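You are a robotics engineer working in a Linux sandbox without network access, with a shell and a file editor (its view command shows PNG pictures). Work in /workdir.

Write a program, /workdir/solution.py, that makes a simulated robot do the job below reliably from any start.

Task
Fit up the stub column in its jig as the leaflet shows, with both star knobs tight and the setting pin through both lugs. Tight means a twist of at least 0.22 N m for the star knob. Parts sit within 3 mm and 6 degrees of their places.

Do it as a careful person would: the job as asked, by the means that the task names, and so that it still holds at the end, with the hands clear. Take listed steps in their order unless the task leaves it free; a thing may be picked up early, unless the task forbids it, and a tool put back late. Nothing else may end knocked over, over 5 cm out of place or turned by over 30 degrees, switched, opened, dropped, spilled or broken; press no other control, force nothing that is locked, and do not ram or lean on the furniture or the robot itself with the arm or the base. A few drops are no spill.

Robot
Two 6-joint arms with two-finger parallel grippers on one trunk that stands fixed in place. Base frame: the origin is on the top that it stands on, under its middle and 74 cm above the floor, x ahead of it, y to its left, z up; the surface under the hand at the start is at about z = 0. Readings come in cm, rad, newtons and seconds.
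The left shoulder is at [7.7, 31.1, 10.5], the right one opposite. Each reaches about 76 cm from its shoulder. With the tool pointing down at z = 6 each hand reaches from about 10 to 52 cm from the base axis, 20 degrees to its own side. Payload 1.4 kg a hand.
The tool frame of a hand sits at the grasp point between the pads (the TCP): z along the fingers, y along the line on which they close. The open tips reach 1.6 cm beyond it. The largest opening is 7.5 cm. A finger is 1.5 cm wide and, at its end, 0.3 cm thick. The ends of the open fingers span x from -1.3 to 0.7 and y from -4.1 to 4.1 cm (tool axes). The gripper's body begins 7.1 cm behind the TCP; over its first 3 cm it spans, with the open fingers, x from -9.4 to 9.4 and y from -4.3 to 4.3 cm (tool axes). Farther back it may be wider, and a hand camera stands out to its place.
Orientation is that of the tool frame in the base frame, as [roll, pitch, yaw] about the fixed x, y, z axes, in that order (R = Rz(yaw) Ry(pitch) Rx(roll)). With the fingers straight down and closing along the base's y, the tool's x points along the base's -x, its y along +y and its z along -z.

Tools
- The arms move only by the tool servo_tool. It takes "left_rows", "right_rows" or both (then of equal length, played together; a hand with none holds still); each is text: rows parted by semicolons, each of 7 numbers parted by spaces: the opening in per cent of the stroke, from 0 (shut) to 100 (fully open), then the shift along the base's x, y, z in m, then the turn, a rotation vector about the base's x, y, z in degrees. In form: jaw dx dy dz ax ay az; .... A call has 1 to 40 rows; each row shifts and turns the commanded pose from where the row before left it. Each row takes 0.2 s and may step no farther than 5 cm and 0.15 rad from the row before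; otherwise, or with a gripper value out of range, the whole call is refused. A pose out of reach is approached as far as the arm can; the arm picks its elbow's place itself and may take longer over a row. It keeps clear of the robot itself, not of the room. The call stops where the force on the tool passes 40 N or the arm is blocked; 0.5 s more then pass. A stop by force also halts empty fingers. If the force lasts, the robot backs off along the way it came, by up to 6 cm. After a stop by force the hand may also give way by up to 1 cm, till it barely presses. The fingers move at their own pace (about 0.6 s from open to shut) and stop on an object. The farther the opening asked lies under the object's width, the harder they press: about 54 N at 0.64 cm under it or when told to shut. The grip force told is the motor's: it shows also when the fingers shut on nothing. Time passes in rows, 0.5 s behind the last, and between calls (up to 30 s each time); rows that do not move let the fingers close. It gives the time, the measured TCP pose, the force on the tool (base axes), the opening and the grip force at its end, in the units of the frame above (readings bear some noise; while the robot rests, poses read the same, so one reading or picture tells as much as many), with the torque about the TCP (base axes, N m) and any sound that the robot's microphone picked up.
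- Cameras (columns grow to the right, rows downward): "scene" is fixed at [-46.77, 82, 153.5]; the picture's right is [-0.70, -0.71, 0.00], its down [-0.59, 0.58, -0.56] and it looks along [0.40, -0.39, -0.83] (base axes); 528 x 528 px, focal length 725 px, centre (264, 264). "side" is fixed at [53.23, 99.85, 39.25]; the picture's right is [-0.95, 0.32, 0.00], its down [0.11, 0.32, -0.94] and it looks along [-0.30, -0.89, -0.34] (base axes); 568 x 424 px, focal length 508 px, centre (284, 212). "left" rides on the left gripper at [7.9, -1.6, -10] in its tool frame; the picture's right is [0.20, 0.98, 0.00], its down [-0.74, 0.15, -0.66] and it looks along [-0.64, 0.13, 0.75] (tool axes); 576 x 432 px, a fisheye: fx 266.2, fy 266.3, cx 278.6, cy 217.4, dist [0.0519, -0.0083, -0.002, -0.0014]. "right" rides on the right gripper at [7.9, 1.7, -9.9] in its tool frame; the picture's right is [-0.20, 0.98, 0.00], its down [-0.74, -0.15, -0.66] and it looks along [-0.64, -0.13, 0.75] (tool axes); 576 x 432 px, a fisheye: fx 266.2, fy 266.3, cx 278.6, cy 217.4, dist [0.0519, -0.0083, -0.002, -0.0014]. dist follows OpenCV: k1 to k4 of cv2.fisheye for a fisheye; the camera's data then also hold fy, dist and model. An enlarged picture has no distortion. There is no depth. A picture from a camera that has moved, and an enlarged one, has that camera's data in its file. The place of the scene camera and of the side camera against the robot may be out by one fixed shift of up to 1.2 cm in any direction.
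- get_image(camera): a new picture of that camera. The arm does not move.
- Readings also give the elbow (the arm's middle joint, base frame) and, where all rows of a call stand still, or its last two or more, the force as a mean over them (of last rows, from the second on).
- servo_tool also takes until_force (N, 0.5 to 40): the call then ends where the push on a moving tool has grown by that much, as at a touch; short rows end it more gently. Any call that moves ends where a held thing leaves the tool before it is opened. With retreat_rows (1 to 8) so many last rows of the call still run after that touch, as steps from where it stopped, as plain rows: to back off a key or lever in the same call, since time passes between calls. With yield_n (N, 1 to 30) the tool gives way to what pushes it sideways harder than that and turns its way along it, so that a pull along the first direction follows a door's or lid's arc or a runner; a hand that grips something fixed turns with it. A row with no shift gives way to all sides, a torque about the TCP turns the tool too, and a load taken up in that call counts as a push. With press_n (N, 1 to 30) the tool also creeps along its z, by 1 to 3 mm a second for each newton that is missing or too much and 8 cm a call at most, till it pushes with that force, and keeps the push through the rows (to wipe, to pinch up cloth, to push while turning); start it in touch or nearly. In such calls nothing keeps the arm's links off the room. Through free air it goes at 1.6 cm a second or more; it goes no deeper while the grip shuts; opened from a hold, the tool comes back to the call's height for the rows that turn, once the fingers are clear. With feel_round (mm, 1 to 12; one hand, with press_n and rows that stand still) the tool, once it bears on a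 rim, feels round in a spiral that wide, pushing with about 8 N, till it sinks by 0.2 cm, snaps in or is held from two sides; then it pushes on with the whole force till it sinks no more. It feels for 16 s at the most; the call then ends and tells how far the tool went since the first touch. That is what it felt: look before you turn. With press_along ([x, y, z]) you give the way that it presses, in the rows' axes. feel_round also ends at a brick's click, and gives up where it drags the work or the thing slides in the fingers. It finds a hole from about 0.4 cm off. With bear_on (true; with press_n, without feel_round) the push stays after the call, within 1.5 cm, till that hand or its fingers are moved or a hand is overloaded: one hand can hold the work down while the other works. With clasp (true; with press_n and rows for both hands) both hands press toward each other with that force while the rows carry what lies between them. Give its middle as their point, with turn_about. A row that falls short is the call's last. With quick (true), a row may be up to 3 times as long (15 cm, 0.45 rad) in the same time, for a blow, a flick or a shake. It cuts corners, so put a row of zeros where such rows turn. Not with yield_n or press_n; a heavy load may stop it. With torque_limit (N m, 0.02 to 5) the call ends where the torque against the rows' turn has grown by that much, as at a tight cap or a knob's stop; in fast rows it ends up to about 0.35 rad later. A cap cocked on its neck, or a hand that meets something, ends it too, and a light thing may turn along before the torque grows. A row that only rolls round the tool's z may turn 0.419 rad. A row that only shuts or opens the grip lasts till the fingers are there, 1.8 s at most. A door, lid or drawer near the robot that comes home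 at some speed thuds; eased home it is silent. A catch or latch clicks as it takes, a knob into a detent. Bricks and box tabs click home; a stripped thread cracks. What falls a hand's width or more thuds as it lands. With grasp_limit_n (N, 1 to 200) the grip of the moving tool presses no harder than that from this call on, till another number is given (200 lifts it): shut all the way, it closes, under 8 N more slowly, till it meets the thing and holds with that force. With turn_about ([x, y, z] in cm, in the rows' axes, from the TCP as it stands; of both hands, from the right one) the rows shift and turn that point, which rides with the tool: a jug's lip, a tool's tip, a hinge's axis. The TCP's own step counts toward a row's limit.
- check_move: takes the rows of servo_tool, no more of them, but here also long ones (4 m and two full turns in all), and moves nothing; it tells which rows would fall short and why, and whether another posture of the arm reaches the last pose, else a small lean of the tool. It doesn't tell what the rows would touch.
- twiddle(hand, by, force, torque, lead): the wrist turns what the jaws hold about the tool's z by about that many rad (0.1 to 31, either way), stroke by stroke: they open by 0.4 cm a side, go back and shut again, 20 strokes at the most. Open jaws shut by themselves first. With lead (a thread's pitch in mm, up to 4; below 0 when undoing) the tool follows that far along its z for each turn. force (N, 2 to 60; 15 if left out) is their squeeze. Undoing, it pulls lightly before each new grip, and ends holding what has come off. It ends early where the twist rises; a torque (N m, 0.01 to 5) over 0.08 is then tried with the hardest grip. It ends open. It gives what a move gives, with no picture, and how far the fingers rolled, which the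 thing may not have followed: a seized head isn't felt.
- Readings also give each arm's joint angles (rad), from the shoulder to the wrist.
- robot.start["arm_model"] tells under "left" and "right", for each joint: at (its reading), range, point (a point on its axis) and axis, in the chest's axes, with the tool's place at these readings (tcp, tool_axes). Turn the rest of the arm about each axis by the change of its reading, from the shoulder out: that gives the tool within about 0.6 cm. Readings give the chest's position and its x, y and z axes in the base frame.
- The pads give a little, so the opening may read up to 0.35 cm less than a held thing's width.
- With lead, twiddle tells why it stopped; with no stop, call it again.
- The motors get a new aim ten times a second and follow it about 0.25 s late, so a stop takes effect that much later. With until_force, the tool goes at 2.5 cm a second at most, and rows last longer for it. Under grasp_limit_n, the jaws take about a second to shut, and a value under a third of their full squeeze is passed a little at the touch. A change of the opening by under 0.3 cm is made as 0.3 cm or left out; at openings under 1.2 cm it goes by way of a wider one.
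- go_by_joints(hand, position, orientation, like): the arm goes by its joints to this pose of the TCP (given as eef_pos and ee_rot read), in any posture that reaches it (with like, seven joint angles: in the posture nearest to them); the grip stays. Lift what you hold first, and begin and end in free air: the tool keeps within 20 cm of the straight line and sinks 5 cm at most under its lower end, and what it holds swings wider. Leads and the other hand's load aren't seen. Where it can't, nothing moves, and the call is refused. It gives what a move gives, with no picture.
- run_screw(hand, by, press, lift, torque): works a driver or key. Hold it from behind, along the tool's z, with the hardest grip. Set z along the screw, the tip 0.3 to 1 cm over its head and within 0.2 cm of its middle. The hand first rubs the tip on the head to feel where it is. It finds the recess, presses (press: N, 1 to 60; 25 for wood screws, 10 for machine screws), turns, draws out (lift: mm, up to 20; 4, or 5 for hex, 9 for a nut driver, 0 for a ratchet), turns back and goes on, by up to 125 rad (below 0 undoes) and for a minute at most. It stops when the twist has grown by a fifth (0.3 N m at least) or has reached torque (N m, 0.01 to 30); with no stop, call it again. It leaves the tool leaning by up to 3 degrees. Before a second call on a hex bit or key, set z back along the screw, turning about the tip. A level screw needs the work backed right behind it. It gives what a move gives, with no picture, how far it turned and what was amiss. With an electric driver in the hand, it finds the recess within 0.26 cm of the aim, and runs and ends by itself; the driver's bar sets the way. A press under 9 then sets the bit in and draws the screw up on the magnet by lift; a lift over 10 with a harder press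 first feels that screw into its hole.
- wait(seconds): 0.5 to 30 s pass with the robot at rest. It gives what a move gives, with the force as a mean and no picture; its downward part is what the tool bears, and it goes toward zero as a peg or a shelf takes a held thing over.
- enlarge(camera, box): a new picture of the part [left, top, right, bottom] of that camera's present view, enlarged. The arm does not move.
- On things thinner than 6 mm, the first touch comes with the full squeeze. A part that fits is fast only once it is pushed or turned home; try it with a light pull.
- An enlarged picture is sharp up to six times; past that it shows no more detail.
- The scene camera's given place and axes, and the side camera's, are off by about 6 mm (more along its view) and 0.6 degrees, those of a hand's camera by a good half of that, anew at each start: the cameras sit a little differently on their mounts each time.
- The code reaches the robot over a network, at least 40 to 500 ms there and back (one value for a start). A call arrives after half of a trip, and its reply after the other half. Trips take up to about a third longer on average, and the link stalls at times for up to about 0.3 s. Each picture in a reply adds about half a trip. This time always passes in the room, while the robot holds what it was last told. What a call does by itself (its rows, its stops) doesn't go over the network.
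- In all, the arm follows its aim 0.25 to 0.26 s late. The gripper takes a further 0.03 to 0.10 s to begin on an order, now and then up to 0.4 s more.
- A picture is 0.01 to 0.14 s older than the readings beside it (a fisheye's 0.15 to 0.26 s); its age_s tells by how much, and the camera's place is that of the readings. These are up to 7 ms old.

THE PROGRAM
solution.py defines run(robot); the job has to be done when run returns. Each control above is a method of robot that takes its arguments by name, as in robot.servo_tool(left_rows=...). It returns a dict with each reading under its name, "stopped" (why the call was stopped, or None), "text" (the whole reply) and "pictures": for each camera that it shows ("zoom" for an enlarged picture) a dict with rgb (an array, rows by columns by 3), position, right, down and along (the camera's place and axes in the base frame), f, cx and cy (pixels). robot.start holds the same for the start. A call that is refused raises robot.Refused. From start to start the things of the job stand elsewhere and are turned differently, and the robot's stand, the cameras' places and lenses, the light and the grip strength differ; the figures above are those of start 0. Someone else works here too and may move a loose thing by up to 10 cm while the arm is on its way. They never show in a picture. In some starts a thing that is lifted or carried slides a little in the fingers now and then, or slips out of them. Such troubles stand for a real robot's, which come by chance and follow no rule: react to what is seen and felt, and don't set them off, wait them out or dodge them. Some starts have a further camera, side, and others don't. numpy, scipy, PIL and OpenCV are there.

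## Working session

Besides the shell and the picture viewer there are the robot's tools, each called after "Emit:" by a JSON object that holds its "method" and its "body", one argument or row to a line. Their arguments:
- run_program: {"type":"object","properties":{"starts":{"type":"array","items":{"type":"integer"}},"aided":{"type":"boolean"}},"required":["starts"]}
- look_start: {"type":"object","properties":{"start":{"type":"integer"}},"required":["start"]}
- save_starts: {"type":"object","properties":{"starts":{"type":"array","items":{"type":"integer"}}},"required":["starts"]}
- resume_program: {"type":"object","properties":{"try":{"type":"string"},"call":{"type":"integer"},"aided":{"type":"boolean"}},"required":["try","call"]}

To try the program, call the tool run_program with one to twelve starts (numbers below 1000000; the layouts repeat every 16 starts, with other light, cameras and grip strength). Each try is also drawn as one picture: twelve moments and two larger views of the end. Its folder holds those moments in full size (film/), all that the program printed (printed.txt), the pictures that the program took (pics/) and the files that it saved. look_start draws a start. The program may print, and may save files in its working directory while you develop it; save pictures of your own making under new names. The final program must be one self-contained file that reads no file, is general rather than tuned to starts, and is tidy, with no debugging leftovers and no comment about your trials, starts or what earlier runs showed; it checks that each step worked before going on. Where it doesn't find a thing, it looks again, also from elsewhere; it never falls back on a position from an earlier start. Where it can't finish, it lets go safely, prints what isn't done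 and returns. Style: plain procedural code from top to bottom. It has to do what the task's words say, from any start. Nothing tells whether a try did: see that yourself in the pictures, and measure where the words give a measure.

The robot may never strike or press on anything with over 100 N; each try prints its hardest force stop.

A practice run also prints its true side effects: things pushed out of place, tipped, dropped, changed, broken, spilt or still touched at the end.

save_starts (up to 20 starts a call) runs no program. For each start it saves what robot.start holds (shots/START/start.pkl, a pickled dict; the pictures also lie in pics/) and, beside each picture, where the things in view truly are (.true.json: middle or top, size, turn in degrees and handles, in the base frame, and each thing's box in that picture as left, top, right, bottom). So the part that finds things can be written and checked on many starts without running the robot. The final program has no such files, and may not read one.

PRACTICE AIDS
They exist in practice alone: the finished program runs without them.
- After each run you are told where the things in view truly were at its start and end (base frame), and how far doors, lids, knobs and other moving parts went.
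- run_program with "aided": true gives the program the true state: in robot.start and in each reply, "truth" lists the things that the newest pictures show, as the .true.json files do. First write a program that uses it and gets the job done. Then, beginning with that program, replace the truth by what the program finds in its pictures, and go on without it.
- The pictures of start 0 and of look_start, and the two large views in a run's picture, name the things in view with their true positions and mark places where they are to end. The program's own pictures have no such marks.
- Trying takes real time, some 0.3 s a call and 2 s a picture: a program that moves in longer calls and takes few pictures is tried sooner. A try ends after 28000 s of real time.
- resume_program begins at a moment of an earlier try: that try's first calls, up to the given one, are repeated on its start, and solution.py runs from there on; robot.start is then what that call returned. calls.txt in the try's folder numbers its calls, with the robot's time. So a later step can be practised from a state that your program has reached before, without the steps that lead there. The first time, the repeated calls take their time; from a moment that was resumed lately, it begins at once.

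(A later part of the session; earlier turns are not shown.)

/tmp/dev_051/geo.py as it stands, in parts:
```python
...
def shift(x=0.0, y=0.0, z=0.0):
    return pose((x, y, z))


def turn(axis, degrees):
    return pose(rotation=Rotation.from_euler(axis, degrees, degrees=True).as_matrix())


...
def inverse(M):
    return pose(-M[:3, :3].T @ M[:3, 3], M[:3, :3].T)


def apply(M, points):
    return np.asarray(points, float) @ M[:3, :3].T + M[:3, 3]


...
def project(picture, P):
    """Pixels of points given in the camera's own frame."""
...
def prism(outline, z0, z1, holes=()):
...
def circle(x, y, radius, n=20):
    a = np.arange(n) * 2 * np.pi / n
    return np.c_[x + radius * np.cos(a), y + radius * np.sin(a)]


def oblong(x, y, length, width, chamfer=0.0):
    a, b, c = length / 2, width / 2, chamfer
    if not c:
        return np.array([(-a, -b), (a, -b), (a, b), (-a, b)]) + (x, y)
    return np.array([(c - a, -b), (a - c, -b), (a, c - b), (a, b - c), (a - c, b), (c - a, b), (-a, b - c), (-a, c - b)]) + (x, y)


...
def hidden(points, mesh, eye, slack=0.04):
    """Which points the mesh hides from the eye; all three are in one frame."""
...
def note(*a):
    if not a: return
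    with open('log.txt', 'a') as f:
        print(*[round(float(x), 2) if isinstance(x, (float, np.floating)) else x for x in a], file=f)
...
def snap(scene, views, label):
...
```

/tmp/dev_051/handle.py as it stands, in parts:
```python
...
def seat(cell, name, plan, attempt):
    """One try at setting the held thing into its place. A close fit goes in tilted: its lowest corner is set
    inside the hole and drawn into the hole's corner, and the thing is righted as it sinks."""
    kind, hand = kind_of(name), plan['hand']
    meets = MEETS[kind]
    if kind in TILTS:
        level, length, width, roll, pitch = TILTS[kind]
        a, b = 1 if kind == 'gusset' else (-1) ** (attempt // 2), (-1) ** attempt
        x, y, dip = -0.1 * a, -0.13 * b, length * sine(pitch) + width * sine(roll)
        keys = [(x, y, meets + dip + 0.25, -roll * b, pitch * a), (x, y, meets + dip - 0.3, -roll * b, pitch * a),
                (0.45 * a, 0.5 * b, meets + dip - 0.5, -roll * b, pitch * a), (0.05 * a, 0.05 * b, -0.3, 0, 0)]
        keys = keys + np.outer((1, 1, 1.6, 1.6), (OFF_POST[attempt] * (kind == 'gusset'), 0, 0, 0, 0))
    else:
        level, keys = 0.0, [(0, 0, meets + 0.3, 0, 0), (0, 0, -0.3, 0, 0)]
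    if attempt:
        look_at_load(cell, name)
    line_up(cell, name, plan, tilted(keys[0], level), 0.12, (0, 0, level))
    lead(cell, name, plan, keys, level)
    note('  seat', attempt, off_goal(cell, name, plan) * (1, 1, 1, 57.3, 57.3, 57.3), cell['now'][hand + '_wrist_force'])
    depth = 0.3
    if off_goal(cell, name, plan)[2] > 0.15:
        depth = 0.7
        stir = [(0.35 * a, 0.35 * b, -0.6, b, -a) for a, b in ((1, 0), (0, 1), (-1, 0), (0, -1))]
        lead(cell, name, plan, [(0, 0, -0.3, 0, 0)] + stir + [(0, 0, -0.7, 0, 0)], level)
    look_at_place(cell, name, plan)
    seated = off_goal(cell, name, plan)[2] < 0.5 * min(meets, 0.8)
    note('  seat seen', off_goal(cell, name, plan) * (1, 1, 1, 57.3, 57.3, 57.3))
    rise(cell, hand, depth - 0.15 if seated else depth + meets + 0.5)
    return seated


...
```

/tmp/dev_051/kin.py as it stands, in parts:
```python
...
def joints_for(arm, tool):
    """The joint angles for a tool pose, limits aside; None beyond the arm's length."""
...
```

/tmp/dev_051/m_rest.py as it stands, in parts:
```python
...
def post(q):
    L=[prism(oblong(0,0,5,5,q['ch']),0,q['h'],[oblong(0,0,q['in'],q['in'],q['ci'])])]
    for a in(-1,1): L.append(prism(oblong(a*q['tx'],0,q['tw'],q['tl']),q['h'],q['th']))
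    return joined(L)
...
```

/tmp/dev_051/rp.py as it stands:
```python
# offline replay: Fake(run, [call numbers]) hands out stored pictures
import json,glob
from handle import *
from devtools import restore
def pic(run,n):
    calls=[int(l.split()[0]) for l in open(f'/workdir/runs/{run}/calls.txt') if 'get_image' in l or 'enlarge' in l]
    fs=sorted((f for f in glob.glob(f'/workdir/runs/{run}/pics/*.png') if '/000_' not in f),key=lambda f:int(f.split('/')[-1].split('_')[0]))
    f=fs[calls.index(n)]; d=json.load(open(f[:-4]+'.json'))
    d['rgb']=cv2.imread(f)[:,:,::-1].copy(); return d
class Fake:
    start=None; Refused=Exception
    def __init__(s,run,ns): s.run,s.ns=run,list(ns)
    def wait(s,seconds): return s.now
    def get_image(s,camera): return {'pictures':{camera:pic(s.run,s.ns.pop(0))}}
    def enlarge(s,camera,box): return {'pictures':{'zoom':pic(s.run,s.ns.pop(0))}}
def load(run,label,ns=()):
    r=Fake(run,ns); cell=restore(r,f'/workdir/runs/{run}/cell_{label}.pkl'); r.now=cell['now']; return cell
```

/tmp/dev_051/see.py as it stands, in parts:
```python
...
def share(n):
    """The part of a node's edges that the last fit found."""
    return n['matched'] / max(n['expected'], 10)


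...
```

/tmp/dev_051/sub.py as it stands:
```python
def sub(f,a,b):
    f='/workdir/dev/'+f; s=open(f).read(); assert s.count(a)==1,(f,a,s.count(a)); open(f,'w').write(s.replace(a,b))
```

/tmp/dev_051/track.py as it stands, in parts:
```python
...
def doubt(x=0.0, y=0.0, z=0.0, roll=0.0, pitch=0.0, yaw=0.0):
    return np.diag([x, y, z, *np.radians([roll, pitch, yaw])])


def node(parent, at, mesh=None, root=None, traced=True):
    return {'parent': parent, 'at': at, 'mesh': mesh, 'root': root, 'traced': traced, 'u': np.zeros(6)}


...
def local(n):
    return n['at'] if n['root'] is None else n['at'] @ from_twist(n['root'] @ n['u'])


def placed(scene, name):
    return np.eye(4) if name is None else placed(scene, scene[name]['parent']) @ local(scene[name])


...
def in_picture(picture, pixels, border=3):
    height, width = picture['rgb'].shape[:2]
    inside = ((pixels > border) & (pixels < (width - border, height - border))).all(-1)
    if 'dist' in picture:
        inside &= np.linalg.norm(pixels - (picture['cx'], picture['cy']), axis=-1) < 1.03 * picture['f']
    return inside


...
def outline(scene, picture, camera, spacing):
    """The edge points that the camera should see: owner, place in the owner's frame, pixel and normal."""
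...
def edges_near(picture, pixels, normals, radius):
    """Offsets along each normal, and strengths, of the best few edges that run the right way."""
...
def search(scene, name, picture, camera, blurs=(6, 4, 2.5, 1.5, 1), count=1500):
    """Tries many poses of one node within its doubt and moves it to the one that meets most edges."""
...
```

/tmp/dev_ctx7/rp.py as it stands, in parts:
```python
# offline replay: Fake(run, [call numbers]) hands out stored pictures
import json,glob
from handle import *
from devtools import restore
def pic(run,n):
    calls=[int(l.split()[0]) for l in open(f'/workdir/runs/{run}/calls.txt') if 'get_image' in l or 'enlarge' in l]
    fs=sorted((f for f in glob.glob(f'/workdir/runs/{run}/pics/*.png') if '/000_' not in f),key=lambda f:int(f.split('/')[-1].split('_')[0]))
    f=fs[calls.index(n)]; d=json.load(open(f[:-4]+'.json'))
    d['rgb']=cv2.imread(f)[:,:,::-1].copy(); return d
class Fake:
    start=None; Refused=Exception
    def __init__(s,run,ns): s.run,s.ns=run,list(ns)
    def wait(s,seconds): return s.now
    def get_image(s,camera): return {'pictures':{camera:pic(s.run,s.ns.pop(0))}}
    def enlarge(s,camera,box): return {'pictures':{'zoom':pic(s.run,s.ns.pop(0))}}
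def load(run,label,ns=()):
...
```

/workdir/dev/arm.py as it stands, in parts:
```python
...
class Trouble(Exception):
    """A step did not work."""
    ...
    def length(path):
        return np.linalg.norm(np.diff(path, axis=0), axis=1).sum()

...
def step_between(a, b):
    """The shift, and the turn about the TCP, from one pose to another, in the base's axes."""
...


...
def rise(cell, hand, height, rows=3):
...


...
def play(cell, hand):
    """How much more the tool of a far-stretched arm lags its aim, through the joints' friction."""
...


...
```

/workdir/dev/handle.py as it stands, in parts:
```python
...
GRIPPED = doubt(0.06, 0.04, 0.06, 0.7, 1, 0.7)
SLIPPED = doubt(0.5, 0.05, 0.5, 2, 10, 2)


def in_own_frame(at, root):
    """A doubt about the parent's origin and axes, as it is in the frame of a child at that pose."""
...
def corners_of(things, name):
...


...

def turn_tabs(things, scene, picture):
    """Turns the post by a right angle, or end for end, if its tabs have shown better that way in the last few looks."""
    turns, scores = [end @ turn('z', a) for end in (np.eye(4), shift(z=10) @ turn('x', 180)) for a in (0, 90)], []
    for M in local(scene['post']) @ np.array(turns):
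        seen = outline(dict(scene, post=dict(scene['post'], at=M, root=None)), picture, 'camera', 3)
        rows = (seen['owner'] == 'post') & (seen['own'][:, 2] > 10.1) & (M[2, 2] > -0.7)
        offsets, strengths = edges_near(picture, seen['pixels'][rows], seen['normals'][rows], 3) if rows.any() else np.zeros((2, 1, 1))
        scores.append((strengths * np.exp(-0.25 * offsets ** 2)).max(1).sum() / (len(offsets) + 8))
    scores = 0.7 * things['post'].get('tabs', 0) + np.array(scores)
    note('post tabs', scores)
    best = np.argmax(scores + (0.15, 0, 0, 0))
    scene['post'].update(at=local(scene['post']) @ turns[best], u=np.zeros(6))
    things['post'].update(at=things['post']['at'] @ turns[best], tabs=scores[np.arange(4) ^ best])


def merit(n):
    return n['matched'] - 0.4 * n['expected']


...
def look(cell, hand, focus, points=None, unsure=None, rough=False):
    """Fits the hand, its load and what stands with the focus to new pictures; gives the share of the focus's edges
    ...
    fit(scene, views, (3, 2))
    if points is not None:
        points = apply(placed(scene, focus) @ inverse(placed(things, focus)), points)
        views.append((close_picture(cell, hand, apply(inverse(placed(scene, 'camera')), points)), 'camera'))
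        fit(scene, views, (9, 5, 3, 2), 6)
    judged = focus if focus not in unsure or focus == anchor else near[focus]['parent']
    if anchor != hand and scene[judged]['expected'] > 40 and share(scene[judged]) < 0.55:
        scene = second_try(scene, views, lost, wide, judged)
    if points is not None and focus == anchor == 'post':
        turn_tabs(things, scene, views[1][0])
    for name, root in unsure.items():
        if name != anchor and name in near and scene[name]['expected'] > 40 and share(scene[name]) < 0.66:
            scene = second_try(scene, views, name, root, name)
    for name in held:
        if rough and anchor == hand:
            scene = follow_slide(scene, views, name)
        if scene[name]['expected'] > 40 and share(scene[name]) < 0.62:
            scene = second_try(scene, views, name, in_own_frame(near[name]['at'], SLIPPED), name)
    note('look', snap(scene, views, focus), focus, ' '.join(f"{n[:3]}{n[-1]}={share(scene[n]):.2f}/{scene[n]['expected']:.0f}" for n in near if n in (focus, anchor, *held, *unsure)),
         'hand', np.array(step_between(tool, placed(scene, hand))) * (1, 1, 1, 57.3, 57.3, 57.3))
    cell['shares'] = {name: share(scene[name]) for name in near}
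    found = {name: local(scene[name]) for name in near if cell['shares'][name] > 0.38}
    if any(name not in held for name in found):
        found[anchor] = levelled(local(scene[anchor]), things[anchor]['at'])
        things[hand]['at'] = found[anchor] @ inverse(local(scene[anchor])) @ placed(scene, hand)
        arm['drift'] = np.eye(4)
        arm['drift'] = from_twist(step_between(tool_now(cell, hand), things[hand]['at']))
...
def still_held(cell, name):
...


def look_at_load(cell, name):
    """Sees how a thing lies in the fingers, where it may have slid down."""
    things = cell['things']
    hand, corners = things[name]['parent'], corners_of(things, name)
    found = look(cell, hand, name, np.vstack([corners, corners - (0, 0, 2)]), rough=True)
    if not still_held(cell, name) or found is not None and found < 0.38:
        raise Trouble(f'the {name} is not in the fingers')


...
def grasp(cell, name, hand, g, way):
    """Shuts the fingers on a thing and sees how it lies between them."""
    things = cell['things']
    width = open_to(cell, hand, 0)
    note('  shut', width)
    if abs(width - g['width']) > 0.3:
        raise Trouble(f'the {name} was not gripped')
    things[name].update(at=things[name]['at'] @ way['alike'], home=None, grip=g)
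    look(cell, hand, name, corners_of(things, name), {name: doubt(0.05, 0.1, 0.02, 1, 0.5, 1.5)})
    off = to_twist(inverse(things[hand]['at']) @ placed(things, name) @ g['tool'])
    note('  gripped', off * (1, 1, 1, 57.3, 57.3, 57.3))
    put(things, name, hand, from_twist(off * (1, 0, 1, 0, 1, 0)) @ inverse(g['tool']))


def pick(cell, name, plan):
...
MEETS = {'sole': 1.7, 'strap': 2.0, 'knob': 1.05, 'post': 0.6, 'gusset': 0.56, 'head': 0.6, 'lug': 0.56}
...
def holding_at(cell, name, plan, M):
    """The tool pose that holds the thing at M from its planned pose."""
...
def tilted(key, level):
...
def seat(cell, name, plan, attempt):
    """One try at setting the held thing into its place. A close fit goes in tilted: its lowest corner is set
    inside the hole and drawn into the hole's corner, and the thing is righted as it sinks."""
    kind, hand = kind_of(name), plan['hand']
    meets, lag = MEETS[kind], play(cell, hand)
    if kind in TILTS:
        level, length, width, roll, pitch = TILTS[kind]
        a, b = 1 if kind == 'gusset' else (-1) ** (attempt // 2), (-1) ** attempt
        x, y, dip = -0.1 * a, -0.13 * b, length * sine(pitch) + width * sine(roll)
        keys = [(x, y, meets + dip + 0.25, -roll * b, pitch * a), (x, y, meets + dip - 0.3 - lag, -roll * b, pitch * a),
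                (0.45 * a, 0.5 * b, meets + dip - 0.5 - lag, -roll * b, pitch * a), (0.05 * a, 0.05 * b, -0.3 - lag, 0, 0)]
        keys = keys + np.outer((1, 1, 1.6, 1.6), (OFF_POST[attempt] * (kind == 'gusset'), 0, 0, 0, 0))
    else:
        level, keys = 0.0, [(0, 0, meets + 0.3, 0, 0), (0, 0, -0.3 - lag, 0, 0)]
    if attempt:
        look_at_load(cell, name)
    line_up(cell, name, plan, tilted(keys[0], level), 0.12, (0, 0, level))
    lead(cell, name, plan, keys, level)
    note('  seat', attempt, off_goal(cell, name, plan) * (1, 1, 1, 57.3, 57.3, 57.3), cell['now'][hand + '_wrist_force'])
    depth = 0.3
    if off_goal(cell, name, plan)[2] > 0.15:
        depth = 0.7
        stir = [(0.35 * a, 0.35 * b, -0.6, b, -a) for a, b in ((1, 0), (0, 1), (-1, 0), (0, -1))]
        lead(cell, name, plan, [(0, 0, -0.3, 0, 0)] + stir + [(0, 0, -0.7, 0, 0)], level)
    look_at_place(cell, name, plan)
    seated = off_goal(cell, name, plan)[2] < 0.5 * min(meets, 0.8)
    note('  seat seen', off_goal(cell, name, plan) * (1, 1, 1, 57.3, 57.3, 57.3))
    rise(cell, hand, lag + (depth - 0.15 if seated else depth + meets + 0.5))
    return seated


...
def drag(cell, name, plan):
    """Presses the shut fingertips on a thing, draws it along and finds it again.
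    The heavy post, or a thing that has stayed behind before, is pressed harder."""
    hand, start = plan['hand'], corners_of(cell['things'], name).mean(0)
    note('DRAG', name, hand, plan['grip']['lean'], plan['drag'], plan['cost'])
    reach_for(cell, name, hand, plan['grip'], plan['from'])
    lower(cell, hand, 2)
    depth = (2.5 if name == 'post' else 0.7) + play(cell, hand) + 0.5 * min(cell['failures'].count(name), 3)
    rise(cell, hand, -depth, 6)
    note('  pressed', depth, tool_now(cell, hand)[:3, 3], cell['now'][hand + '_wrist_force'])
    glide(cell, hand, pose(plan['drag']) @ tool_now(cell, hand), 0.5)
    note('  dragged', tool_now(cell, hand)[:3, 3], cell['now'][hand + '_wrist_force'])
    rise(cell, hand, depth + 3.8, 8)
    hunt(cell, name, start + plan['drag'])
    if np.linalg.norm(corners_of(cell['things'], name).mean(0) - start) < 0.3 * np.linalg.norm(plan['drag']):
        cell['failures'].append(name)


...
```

```bash
cd /workdir; sed -n 935,1144p dev/handle.py; cat dev/drops.py
```

```text
        del things[name]
    for name in lost:
        hunt(cell, name, lost[name])
    if things['pin']['parent'] == 'head':
        pick(cell, 'pin', next_move(cell, 'pin', GOALS['pin'][0], None, False))
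    if things['pin']['parent'] in SIDE:
        set_aside(cell, 'pin')
        seek(cell, 'pin', [dict(things['pin'])])
    return True


def lugs_ready(cell):
    """Tells whether both lugs are in their slots, and stands up any that leans before the pin is in."""
    things = cell['things']
    for _ in range(4):
        if upset(cell):
            return False
        leans = leans_of(things)
        note('LEANS', leans)
        if max(leans.values()) < 3.5 or things['pin']['parent'] == 'head':
            break
        with contextlib.suppress(Trouble):
            right_lug(cell, max(leans, key=leans.get))
    return True


def true_up(cell):
    """Sees to it that both lugs stand upright and that the pin is in the middle; tells whether all three are still in the column."""
    things = cell['things']
    for attempt in range(14):
        found = min(inspect(cell, 'pin', ASKEW), *(cell['shares'].get(lug, 0) for lug in LUGS))
        leans = leans_of(things)
        note('TRUE', found, leans, things['pin']['at'][:3, 3])
        if (found < 0.45 or attempt % 4 == 3) and upset(cell):
            return False
        if found < 0.45:
            continue
        try:
            if max(leans.values()) > 3.5:
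                right_lug(cell, max(leans, key=leans.get))
            elif abs(things['pin']['at'][1, 3]) > 0.16:
                push_pin(cell)
            else:
                return True
        except Trouble as trouble:
            note('TROUBLE', trouble)
            for hand in SIDE:
                glide(cell, hand, shift(z=2.5) @ tool_now(cell, hand) @ shift(z=-2.5))
    raise Trouble('the pin is not seen in the middle of two upright lugs')


# ---------------------------------------------------------------- the job

def back_off(cell, hand):
    """Opens a hand and draws it up and back."""
    open_to(cell, hand, cell[hand]['jaw'] or cell['now'][hand + '_grip_width'] + 1.5)
    glide(cell, hand, shift(z=2.5) @ tool_now(cell, hand) @ shift(z=-2.5))


def set_aside(cell, name):
    """Takes whatever is in the fingers to the bare bench, within good reach, lowers it till it is borne and lets it go."""
    things, hand = cell['things'], cell['things'][name]['parent']
    tool, foot = tool_now(cell, hand), cell[hand]['foot'][:2]
    spots = bare_spots(cell, name, 7, foot + 42 * unit(tool[:2, 3] - foot))
    with contextlib.suppress(Trouble):
        hover(cell, hand, [flat(*spot, 13, yaw) @ pose(rotation=tool[:3, :3]) for spot in spots for yaw in (0, -20, 20, -40, 40)] + [tool])
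    lower(cell, hand, 30)
    kind, M = kind_of(name), placed(things, name)
    put(things, name, None, lying_at(cell, kind, shift(z=-skin(kind, M)[:, 2].min()) @ M), False)
    back_off(cell, hand)


def fetch(cell, name, plan):
    """Takes a far thing by its top, however it is turned, sets it down nearer and finds it again."""
    things, hand = cell['things'], plan['hand']
    note('FETCH', name, hand, plan['grip']['lean'], plan['cost'], apply(plan['grip']['tool'], (0, 0, 1.6)))
    reach_for(cell, name, hand, plan['grip'], plan['from'])
    if open_to(cell, hand, 0) < 4.5:
        raise Trouble(f'the {name} was not gripped')
    note('  fetched', cell['now'][hand + '_grip_width'])
    things[name]['grip'] = plan['grip']
    attach(things, name, hand)
    rise(cell, hand, 4, 10)
    note('  fetched', cell['now'][hand + '_grip_width'], tool_now(cell, hand)[:3, 3])
    set_aside(cell, name)
    hunt(cell, name, corners_of(things, name).mean(0))


def recover(cell, name, plan, source):
    """Gets the hands clear after a mishap, and finds the thing again unless it is still well in the fingers."""
    things, failure = cell['things'], (name, plan['hand'], plan['grip']['lean'])
    cell['failures'].append(failure)
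    holder, places = things[name]['parent'], [source]
    if holder not in SIDE:
        places = [dict(things[name])]
    elif cell['now'][holder + '_grip_width'] < 0.25:
        put(things, name, None, placed(things, name), False)
    elif 'place' in plan and np.linalg.norm(off_goal(cell, name, plan)[:3]) < 8:
        glide(cell, holder, lifted(kind_of(name), plan['place'], goal_of(cell, plan), 0.5) @ inverse(things[name]['at']), 0.7)
    for hand in SIDE:
        if hand != things[name]['parent'] and np.linalg.norm(tool_now(cell, hand)[:3, 3] - placed(things, name)[:3, 3]) < 16:
            back_off(cell, hand)
    if things[name]['parent'] in SIDE and (not still_held(cell, name) or cell['failures'].count(failure) % 3 == 0):
        set_aside(cell, name)
        places = [dict(things[name])]
    if things[name]['parent'] not in SIDE:
        seek(cell, name, places)


def deliver(cell, name, plan):
    """Carries a held thing to the planned station and leaves it there."""
    place = plan['place']
    carry(cell, name, plan)
    cell['plan'] = plan, name
    checkpoint(cell, 'carried ' + name)
    if place['parent'] is None:
        stand(cell, name, plan)
    elif 'strokes' in place:
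        start_thread(cell, name, plan)
    elif name == 'pin':
        thread_pin(cell, name, plan)
    elif not any(seat(cell, name, plan, attempt) for attempt in range(len(OFF_POST))):
        raise Trouble(f'the {name} did not go into its place')
    let_go(cell, name, plan, shift(ENTERED * (name == 'pin'), 0, 0.95 * ('strokes' in place)))
    note('DONE', name, 't', cell['now']['time'])


def bring(cell, name, goal, stops):
    """Gets a thing to its goal from wherever it is, and begins afresh after a mishap.
    Gives False where the mishap has undone an earlier step."""
    source, misses = dict(cell['things'][name]), 0
    for _ in range(16):
        plan, misses = next_move(cell, name, goal, stops, misses == 3), misses % 3
        if cell['things'][name]['parent'] not in SIDE:
            source = dict(cell['things'][name])
        try:
            if 'drag' in plan:
                drag(cell, name, plan)
            elif 'fetch' in plan:
                fetch(cell, name, plan)
            elif cell['things'][name]['parent'] not in SIDE:
                misses += 1
                pick(cell, name, plan)
                misses = 0
                if name == 'pin' and source['parent'] == 'head' and not lugs_ready(cell):
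                    return False
            if 'place' in plan:
                deliver(cell, name, plan)
            elif cell['things'][name]['parent'] in SIDE:
                hand_over(cell, name, goal)
            if plan.get('place') is goal:
                return True
        except Trouble as trouble:
            if name not in cell['things']:
                raise
            note('TROUBLE', trouble, cell['now']['stopped'], cell['now']['text'][-300:] if cell['now']['stopped'] else '')
            cell['plan'] = plan, name, source
            checkpoint(cell, f"trouble {len(cell['failures'])}")
            recover(cell, name, plan, source)
            if name == 'pin' and not lugs_ready(cell):
                return False
    raise Trouble(f'the {name} could not be brought to its place')


def steps_left(cell):
    """The kinds of part that are not all fitted, in the leaflet's order, each with its empty places."""
    left = {kind: [goal for k, goal in enumerate(goals) if (kind, k) not in cell['done'].values()] for kind, goals in GOALS.items()}
    return {kind: goals for kind, goals in left.items() if goals}


def fit_up(cell):
    """Does the leaflet's steps in their order; among like parts, the hardest place comes first."""
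    for _ in range(24):
        kind, goals = next(iter(steps_left(cell).items()))
        if kind == 'post':
            seek(cell, 'post', [dict(cell['things']['post'])])
        if kind == 'pin' and not lugs_ready(cell):
            continue
        names = [name for name in cell['things'] if kind_of(name) == kind and name not in cell['done']]
        costs = [{name: choose(cell, name, goal).get('cost', np.inf) for name in names} for goal in goals]
        k = int(np.argmax([min(cost.values()) for cost in costs]))
        goal, costs = goals.pop(k), costs[k]
        stops = goals if kind == 'gusset' else []
        if min(costs.values()) > 9:
            costs = {name: choose(cell, name, goal, stops).get('cost', np.inf) for name in names}
        name = min(costs, key=costs.get)
        if not bring(cell, name, goal, stops):
            continue
        if kind == 'knob':
            screw_down(cell, name, goal)
        cell['done'][name] = kind, [g is goal for g in GOALS[kind]].index(True)
        checkpoint(cell, name)
        if kind == 'pin' and true_up(cell):
            return
    raise Trouble('parts keep coming out of their places')


def run(robot):
    cell = new_cell(robot)
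    try:
        survey(cell)
        fit_up(cell)
        print('The column is fitted up, with both knobs tight and the pin through both lugs.')
    except (Trouble, ValueError, KeyError) as trouble:
        print(f"Stopped, as {trouble}. Not done: {', '.join(steps_left(cell) or ['centring the pin'])}.")
        for name in [name for name, thing in cell['things'].items() if thing['parent'] in SIDE]:
            set_aside(cell, name)
    for hand in SIDE:
        with contextlib.suppress(Trouble):
            park(cell, hand)
import os; os.environ["OPENBLAS_NUM_THREADS"]="1"
import sys; sys.path.insert(0,'/workdir/dev')
from handle import *
import handle
from devtools import *
import traceback
CHANCE={'sole':.5,'strap':.3,'knob':.7,'post':.6,'gusset':.6,'head':.6,'lug':.7,'pin':.8}
def run(robot):
    cell=new_cell(Counted(robot))
    rng=np.random.default_rng(int(abs(robot.start['left_eef_pos'][0]*1000+robot.start['pictures']['left']['rgb'].sum()%997)))
    seen=set(); carry0,bring0=handle.carry,handle.bring
    def carry(cell,name,plan):
        hand=plan['hand']
        if name not in seen:
            seen.add(name)
            if rng.random()<CHANCE[kind_of(name)]:
                M,back=goal_of(cell,plan),inverse(cell['things'][name]['at'])
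                qs=[joints_for(cell[hand],lifted(kind_of(name),plan['place'],M,m)@back) for m in (2,1,0)]
                path=route(cell,hand,next(q for q in qs if q is not None))
                dense=np.vstack([between(a,b,0.02) for a,b in zip(path,path[1:])]); f=rng.uniform(0.05,1)
                travel(cell,hand,dense[int(f*(len(dense)-1))])
                open_to(cell,hand,plan['grip']['width']+1.0); open_to(cell,hand,0)
                note('DROP',name,f,placed(cell['things'],name)[:3,3],'t',cell['now']['time'])
                raise Trouble('dropped')
        carry0(cell,name,plan)
    def bring(cell,name,goal,stops):
        try: bring0(cell,name,goal,stops)
        except Exception as e:
            note('GIVEUP',name,traceback.format_exc()); checkpoint(cell,'giveup'+name); print('GIVEUP',name,repr(e))
            if kind_of(name) in ('sole','post','head','lug','pin'): raise
            cell['unseen']=[]
            if name in cell['things'] and cell['things'][name]['parent'] in SIDE: set_aside(cell,name)
    handle.carry,handle.bring=carry,bring
    handle.screw_down=lambda *a:None; handle.true_up=lambda *a:None
    try:
        survey(cell); checkpoint(cell,'survey'); fit_up(cell)
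    except Exception as e:
        note(traceback.format_exc()); checkpoint(cell,'fail'); print('FAIL',repr(e))
```

```bash
cd /workdir
cat dev/sub.py; cp /tmp/dev_051/arm.py dev/arm.py; grep -n "def present_hold" -A8 dev/*.py | grep -v final_051; grep -n "def prism" -A6 dev/geo.py; grep -n "^import\|^from" dev/geo.py; grep -n "def joints_for" -A16 dev/arm.py dev/kin.py; grep -n "def leeway" -A8 dev/arm.py dev/kin.py
```

```text
def sub(f,a,b):
    f='/workdir/dev/'+f; s=open(f).read(); assert s.count(a)==1,(f,a,s.count(a)); open(f,'w').write(s.replace(a,b))
--
dev/plan.py:187:def present_hold(cell, name):
dev/plan.py-188-    """The hand that holds a thing, and the grip as it truly is."""
dev/plan.py-189-    thing = cell['things'][name]
dev/plan.py-190-    return thing['parent'], dict(thing['grip'], tool=inverse(thing['at']), cost=0, slack=0.2)
dev/plan.py-191-
dev/plan.py-192-
dev/plan.py-193-def choose(cell, name, goal, stops=None):
dev/plan.py-194-    """The first carry of the best way to the goal, straight or, if stops are given, by one of them or by the bare bench
dev/plan.py-195-    for a new grip: its cost, hand and grip, the way at the start, the station and the way there."""
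122:def prism(outline, z0, z1, holes=()):
123-    loops = [anticlockwise(outline)] + [anticlockwise(h)[::-1] for h in holes]
124-    faces = [[[(x, y, z1) for x, y in loop] for loop in loops], [[(x, y, z0) for x, y in loop[::-1]] for loop in loops]]
125-    for loop in loops:
126-        for a, b in zip(loop, np.roll(loop, -1, 0)):
127-            faces.append([[(*a, z0), (*b, z0), (*b, z1), (*a, z1)]])
128-    return solid(faces)
1:import contextlib
2:import itertools
3:import numpy as np
4:import cv2
5:from scipy.optimize import least_squares
6:from scipy.spatial.transform import Rotation
193:import os, pickle, time
211:from devtools import checkpoint
dev/kin.py:42:def joints_for(arm, tool):
dev/kin.py-43-    """The joint angles for a tool pose, limits aside; None beyond the arm's length."""
dev/kin.py-44-    wrist = tool @ DOWN @ pose(-arm['pads'])
dev/kin.py-45-    x, y, z = wrist[:3, 3] - arm['foot']
dev/kin.py-46-    yaw = np.arctan2(y, x)
dev/kin.py-47-    R = spin(2, -yaw)[:3, :3] @ wrist[:3, :3]
dev/kin.py-48-    pitch = np.arctan2(R[0, 2], R[2, 2])
dev/kin.py-49-    r, z = np.hypot(x, y) - 2 + WRIST * np.sin(pitch), z + WRIST * np.cos(pitch)
dev/kin.py-50-    forearm = np.hypot(*FOREARM)
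dev/kin.py-51-    cosine = (r * r + z * z - UPPER_ARM ** 2 - forearm ** 2) / (2 * UPPER_ARM * forearm)
dev/kin.py-52-    if abs(cosine) > 1:
dev/kin.py-53-        return None
dev/kin.py-54-    bend = np.arccos(cosine)
dev/kin.py-55-    shoulder = np.arctan2(r, z) - np.arctan2(forearm * np.sin(bend), UPPER_ARM + forearm * cosine)
dev/kin.py-56-    elbow = bend + np.arctan2(FOREARM[1], FOREARM[0])
dev/kin.py-57-    return np.array([yaw, shoulder, elbow, pitch + np.pi - shoulder - elbow,
dev/kin.py-58-                     -np.arcsin(np.clip(R[1, 2], -1, 1)), np.arctan2(R[1, 0], R[1, 1])])
dev/arm.py:124:def leeway(arm, q):
dev/arm.py-125-    """How far the nearest joint, or its reading, is from its limit."""
dev/arm.py-126-    if q is None:
dev/arm.py-127-        return -1.0
dev/arm.py-128-    both = np.array([q, q - arm['offsets']])
dev/arm.py-129-    return np.minimum(both - LOWEST, HIGHEST - both).min() + arm['daring'] / 25
dev/arm.py-130-
dev/arm.py-131-
dev/arm.py-132-def load_balls(cell, hand):
```

```bash
cd /workdir/dev; cp handle.py /tmp/handle_pre15.py; python - <<'E'
from sub import sub
sub('handle.py',"""    meets, lag = MEETS[kind], play(cell, hand)
""","""    meets = MEETS[kind]
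""")
sub('handle.py',"""        a, b = 1 if kind == 'gusset' else (-1) ** (attempt // 2), (-1) ** attempt
""","""        a, b = (-1) ** (attempt // 2), (-1) ** attempt
        bends = [elbow_bend(cell[hand], holding_at(cell, name, plan, tilted((0, 0, meets + 0.5, -roll * b, pitch * c), level))) for c in (a, -a)]
        note('  bends', a, bends)
        a = 1 if kind == 'gusset' else -a if bends[0] < min(bends[1], 0.75) else a
""")
sub('handle.py',"meets + dip - 0.3 - lag","meets + dip - 0.3")
sub('handle.py',"meets + dip - 0.5 - lag, -roll * b, pitch * a), (0.05 * a, 0.05 * b, -0.3 - lag, 0, 0)]","meets + dip - 0.5, -roll * b, pitch * a), (0.05 * a, 0.05 * b, -0.3, 0, 0)]")
sub('handle.py',"(0, 0, -0.3 - lag, 0, 0)]","(0, 0, -0.3, 0, 0)]")
sub('handle.py',"rise(cell, hand, lag + (depth - 0.15 if seated else depth + meets + 0.5))","rise(cell, hand, depth - 0.15 if seated else depth + meets + 0.5)")
sub('handle.py',"""    inside the hole and drawn into the hole's corner, and the thing is righted as it sinks.\"\"\"""","""    inside the hole and drawn into the hole's corner, and the thing is righted as it sinks.
    An arm that is nearly straight takes the tilt that stretches it less.\"\"\"""")
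sub('handle.py',"depth = (2.5 if name == 'post' else 0.7) + play(cell, hand) + 0.5 *","depth = (4 if name == 'post' else 0.9) + 0.5 *")
sub('arm.py',"""def load_balls(cell, hand):""",'''def elbow_bend(arm, tool):
    """The elbow's reading at a tool pose; below zero beyond the arm's length."""
    q = joints_for(arm, tool)
    return -1.0 if q is None else q[2] - arm['offsets'][2]


def load_balls(cell, hand):''')
s=open('handle.py').read()
i,j=s.index('def turn_tabs'),s.index('def merit')
new='''def tab_edges(scene, picture):
    """How well the edges of the post's tabs show, where they cannot be taken for those of its tube."""
    seen = outline(scene, picture, 'camera', 3)
    tabs = (seen['owner'] == 'post') & (seen['own'][:, 2] > 10.1)
    gaps = np.linalg.norm(seen['pixels'][tabs, None] - seen['pixels'][~tabs], axis=2)
    tabs[tabs] = ((gaps > 5) | (np.abs(seen['normals'][tabs] @ seen['normals'][~tabs].T) < 0.9)).all(1)
    if not tabs.any():
        return 0.0
    offsets, strengths = edges_near(picture, seen['pixels'][tabs], seen['normals'][tabs], 3)
    return (strengths * np.exp(-0.25 * offsets ** 2)).max(1).sum() / (len(offsets) + 8)


def tabs_missing(scene, picture):
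    """The share of the post's tabs that should stand out red beside its tube and do not."""
    eye, points = placed(scene, 'camera'), apply(placed(scene, 'post'), TABS)
    pixels = project(picture, apply(inverse(eye), points))
    free = in_picture(picture, pixels)
    for name, n in scene.items():
        if n['mesh'] is not None:
            back, far = inverse(placed(scene, name)), 3 if name == 'post' else 1
            free &= ~hidden(apply(back, eye[:3, 3] + far * (points - eye[:3, 3])), TUBE if name == 'post' else n['mesh'], apply(back, eye[:3, 3]))
    red, green, _ = np.log(cv2.GaussianBlur(picture['rgb'].astype(np.float32), (0, 0), 1) + 6).transpose(2, 0, 1)
    columns, rows = pixels[free].astype(int).T
    return ((red - green)[rows, columns] < np.percentile(red - green, 92) - 0.27).sum() / len(TABS)


def turn_tabs(post, scene, picture):
    """Turns the post by a right angle, or end for end, if its tabs have shown better that way in the last few looks."""
    turns, scores = [end @ turn('z', a) for end in (np.eye(4), shift(z=10) @ turn('x', 180)) for a in (0, 90)], []
    for M in local(scene['post']) @ np.array(turns):
        tried = dict(scene, post=dict(scene['post'], at=M, root=None))
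        on_its_tabs = M[2, 2] < -0.7 and post['parent'] not in SIDE
        scores.append(-1.0 if on_its_tabs else tab_edges(tried, picture) - tabs_missing(tried, picture))
        note(*('   tab', tab_edges(tried, picture), tabs_missing(tried, picture)) * (not on_its_tabs))
    scores = 0.7 * post.get('tabs', 0) + np.array(scores)
    note('post tabs', scores)
    best = np.argmax(scores + (0.15, 0, 0, 0))
    post['tabs'] = scores[np.arange(4) ^ best]
    if best:
        scene['post'].update(at=local(scene['post']) @ turns[best], u=np.zeros(6))
        post.update(at=post['at'] @ turns[best], home=None if post.get('home') is None else post['home'] @ turns[best])


'''
s=s[:i]+new+s[j:]
open('handle.py','w').write(s)
sub('handle.py',"""SLIPPED = doubt(0.5, 0.05, 0.5, 2, 10, 2)
""","""SLIPPED = doubt(0.5, 0.05, 0.5, 2, 10, 2)
TABS = np.array(list(itertools.product((-2.35, 2.35), np.linspace(-0.8, 0.8, 7), (10.3, 10.45))))
TUBE = prism(oblong(0, 0, 5.2, 5.2), -0.1, 10.1)
""")
sub('handle.py',"""    if points is not None and focus == anchor == 'post':
        turn_tabs(things, scene, views[1][0])
""","")
sub('handle.py',"""    note('look', snap(""","""    if points is not None and focus == 'post' and share(scene['post']) > 0.38:
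        turn_tabs(things['post'], scene, views[1][0])
    note('look', snap(""")
sub('handle.py',"""    hand, corners = things[name]['parent'], corners_of(things, name)
    found = look(cell, hand, name, np.vstack([corners, corners - (0, 0, 2)]), rough=True)
    if not still_held(cell, name) or found is not None and found < 0.38:
        raise Trouble(f'the {name} is not in the fingers')
""","""    hand, corners, before = things[name]['parent'], corners_of(things, name), things[name]['at']
    found = look(cell, hand, name, np.vstack([corners, corners - (0, 0, 2)]), rough=True)
    if not still_held(cell, name) or found is not None and found < 0.38:
        raise Trouble(f'the {name} is not in the fingers')
    if np.linalg.norm(step_between(before, things[name]['at'])[3:]) > 1:
        raise Trouble(f'the {name} lies otherwise than it seemed')
""")
sub('handle.py',"""    note('  gripped', off * (1, 1, 1, 57.3, 57.3, 57.3))
""","""    note('  gripped', off * (1, 1, 1, 57.3, 57.3, 57.3))
    if np.linalg.norm(off[3:]) > 1:
        raise Trouble(f'the {name} lies otherwise than it seemed')
""")
E
grep -n "play\|lag" handle.py arm.py plan.py; grep -n "ALIKE *=" -A5 *.py | grep -v final_051; grep -n "def apply" -A4 geo.py; grep -n "'tabs'" *.py | grep -v final_051; sed -n 405,420p /workdir/runs/053_start443/calls.txt | cut -c1-90
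```

```text
--
plan.py:77:ALIKE = {kind: [turn('z', a) for a in range(0, 360, step)] for kind, step in
plan.py-78-         {'sole': 90, 'head': 180, 'strap': 180, 'knob': 60, 'post': 180, 'gusset': 360, 'lug': 180}.items()}
plan.py-79-ALIKE['pin'] = [turn('xz', (roll, a)) for a in (0, 180) for roll in (0, -15, 15, -30, 30, -45, 45, -60, 60)]
plan.py-80-
plan.py-81-# How high a thing's frame is when it stands on the bench, and how far it is lifted to be clear of its place.
plan.py-82-FOOT = {'sole': 0, 'head': 0, 'strap': 0, 'knob': 0, 'post': 0, 'gusset': 0.56, 'lug': 0.56}
34:def apply(M, points):
35-    return np.asarray(points, float) @ M[:3, :3].T + M[:3, 3]
36-
37-
38-def from_twist(v):
handle.py:76:    scores = 0.7 * post.get('tabs', 0) + np.array(scores)
handle.py:79:    post['tabs'] = scores[np.arange(4) ^ best]
405 681.3 s wait
406 681.4 s get_image
407 682.8 s wait
408 682.9 s get_image
409 683.0 s enlarge
410 691.4 s servo_tool
411 692.5 s wait
412 692.5 s get_image
413 693.1 s enlarge
414 694.8 s servo_tool
415 695.9 s wait
416 697.0 s wait
417 697.1 s get_image
418 697.2 s enlarge
419 698.6 s servo_tool
420 701.0 s servo_tool
```

```bash
cd /workdir/dev; cat > /tmp/tabtest.py <<'E'
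import sys; sys.path.insert(0,'/workdir/dev')
import os; os.chdir('/tmp')
from rp import *
import handle
handle.note=lambda *a:None
def cam(p):
    M=np.eye(4); M[:3,0],M[:3,1],M[:3,2],M[:3,3]=p['right'],p['down'],p['along'],p['position']; return M
run='053_start443'
cell=load(run,'trouble3'); at=cell['things']['post']['at']
calls=[l.split() for l in open(f'/workdir/runs/{run}/calls.txt')]
zs=[int(c[0]) for c in calls if c[-1]=='enlarge' and 400<int(c[0])<470]
turns=[end @ turn('z', a) for end in (np.eye(4), shift(z=10) @ turn('x', 180)) for a in (0, 90)]
for z in zs:
    w,p=pic(run,z-1),pic(run,z)
    sc={'camera':node(None,cam(w)),'post':node(None,at,MESH['post'],doubt(1.5,1.5,1.5,3,3,5))}
    search(sc,'post',w,'camera'); fit(sc,[(w,'camera')],(7,4,3)); fit(sc,[(w,'camera'),(p,'camera')],(9,5,3,2),6)
    out=[]
    for T in turns:
        t=dict(sc,post=dict(sc['post'],at=local(sc['post'])@T,root=None)); out.append((round(float(tab_edges(t,p)),2),round(float(tabs_missing(t,p)),2)))
    print(z,round(share(sc['post']),2),out)
E
python /tmp/tabtest.py 2>&1 | tail -20
```

```text
409 0.44 [(0.0, 0.0), (0.0, 0.0), (0.04, 0.5), (0.0, 0.0)]
413 0.46 [(0.0, 0.0), (0.0, 0.0), (0.03, 0.5), (0.0, 0.0)]
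418 0.49 [(0.0, 0.0), (0.0, 0.0), (0.01, 0.5), (0.0, 0.0)]
429 0.37 [(0.01, 0.0), (0.0, 0.21), (0.0, 0.5), (0.0, 0.0)]
433 0.38 [(0.0, 0.0), (0.0, 0.0), (0.0, 0.5), (0.06, 0.0)]
438 0.47 [(0.0, 0.0), (0.0, 0.0), (0.0, 0.5), (0.0, 0.0)]
444 0.33 [(0.0, 0.0), (0.0, 0.0), (0.07, 0.5), (0.0, 0.0)]
448 0.48 [(0.0, 0.0), (0.0, 0.0), (0.05, 0.5), (0.0, 0.0)]
456 0.49 [(0.0, 0.0), (0.0, 0.0), (0.05, 0.5), (0.0, 0.0)]
464 0.41 [(0.0, 0.0), (0.0, 0.0), (0.0, 0.5), (0.0, 0.0)]
```

```bash
cd /workdir/dev; cat >> /tmp/tabtest.py <<'E'
    if z in (409,418,448):
        ims=globals().setdefault('ims',[])
        for T in (turns[0],turns[2]):
            t=dict(sc,post=dict(sc['post'],at=local(sc['post'])@T,root=None)); im=p['rgb'][:,:,::-1].copy()
            for u in outline(t,p,'camera',4)['pixels']: cv2.circle(im,tuple(u.astype(int)),1,(0,255,0),-1)
            ims.append(cv2.resize(im,(400,400)))
print(at.round(2))
cv2.imwrite('/tmp/a.png',np.vstack([np.hstack(ims[::2]),np.hstack(ims[1::2])]))
E
python /tmp/tabtest.py 2>&1 | tail -4; grep -n "checkpoint" /workdir/runs/053_start443/log.txt | head -5
```

```text
[[-0.25 -0.   -0.97 60.68]
 [-0.97  0.    0.25 49.77]
 [ 0.    1.   -0.    2.51]
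 [ 0.    0.    0.    1.  ]]
137:== checkpoint trouble 3 call 418 time 697.0 MB 258
251:== checkpoint carried post call 513 time 841.9 MB 258
327:== checkpoint trouble 4 call 586 time 929.3 MB 258
347:== checkpoint carried post call 594 time 937.7 MB 258
456:== checkpoint trouble 5 call 705 time 1064.9 MB 258
```

View /tmp/a.png

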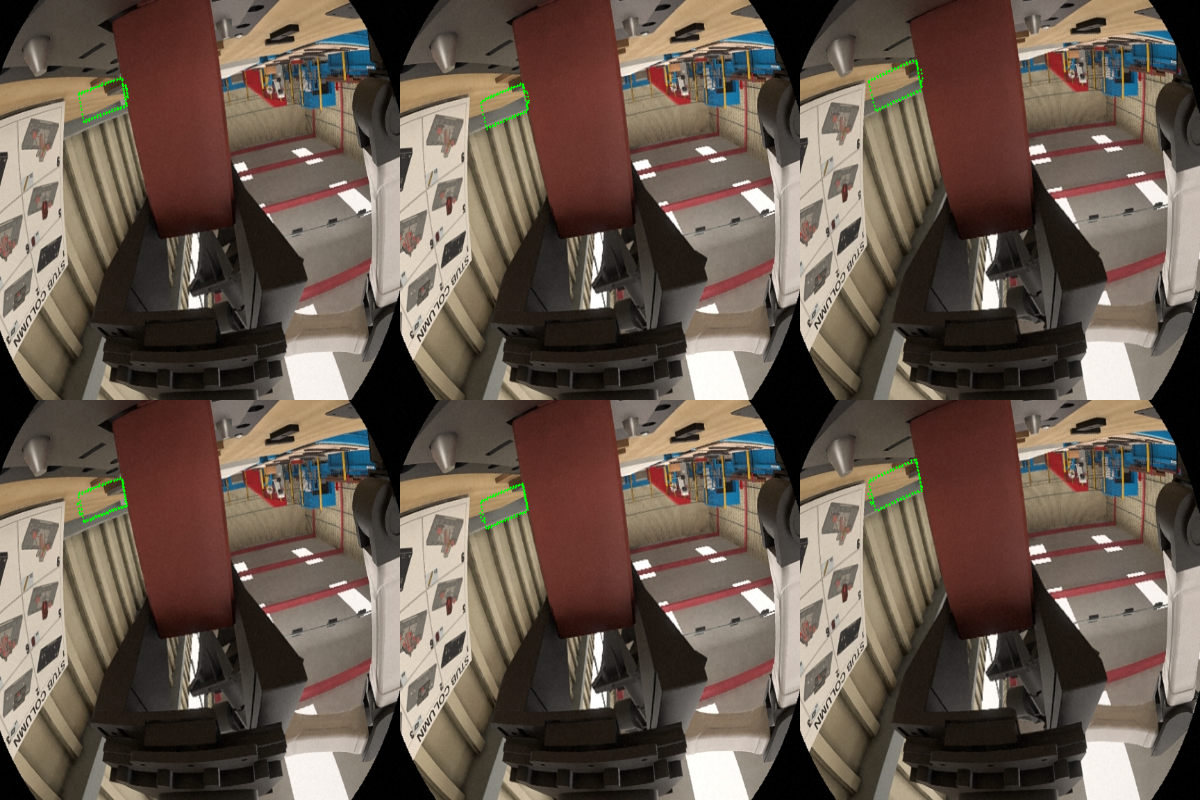

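```bash
cd /workdir/dev; sed -i "s/    f=fs\[calls.index(n)\]/    f=fs[calls.index(n)-(len(calls)-len(fs))]/" rp.py; python /tmp/tabtest.py 2>&1 | head -12
```

```text
409 0.61 [(0.0, 0.0), (0.03, 0.5), (0.21, 0.0), (0.02, 0.5)]
413 0.56 [(0.41, 0.0), (0.07, 0.25), (0.0, 0.0), (0.03, 0.0)]
418 0.55 [(0.3, 0.0), (0.06, 0.25), (0.0, 0.0), (0.08, 0.0)]
429 0.67 [(0.02, 0.0), (0.01, 0.5), (0.15, 0.0), (0.02, 0.5)]
433 0.54 [(0.26, 0.0), (0.06, 0.5), (0.0, 0.0), (0.01, 0.0)]
438 0.44 [(0.15, 0.0), (0.04, 0.5), (0.0, 0.0), (0.04, 0.0)]
444 0.5 [(0.02, 0.0), (0.05, 0.25), (0.0, 0.0), (0.0, 0.0)]
448 0.47 [(0.03, 0.0), (0.08, 0.25), (0.0, 0.0), (0.0, 0.0)]
456 0.44 [(0.22, 0.0), (0.23, 0.25), (0.0, 0.0), (0.0, 0.0)]
464 0.0 [(0.0, 0.0), (0.0, 0.0), (0.0, 0.0), (0.0, 0.0)]
[[-0.25 -0.   -0.97 60.68]
 [-0.97  0.    0.25 49.77]
```

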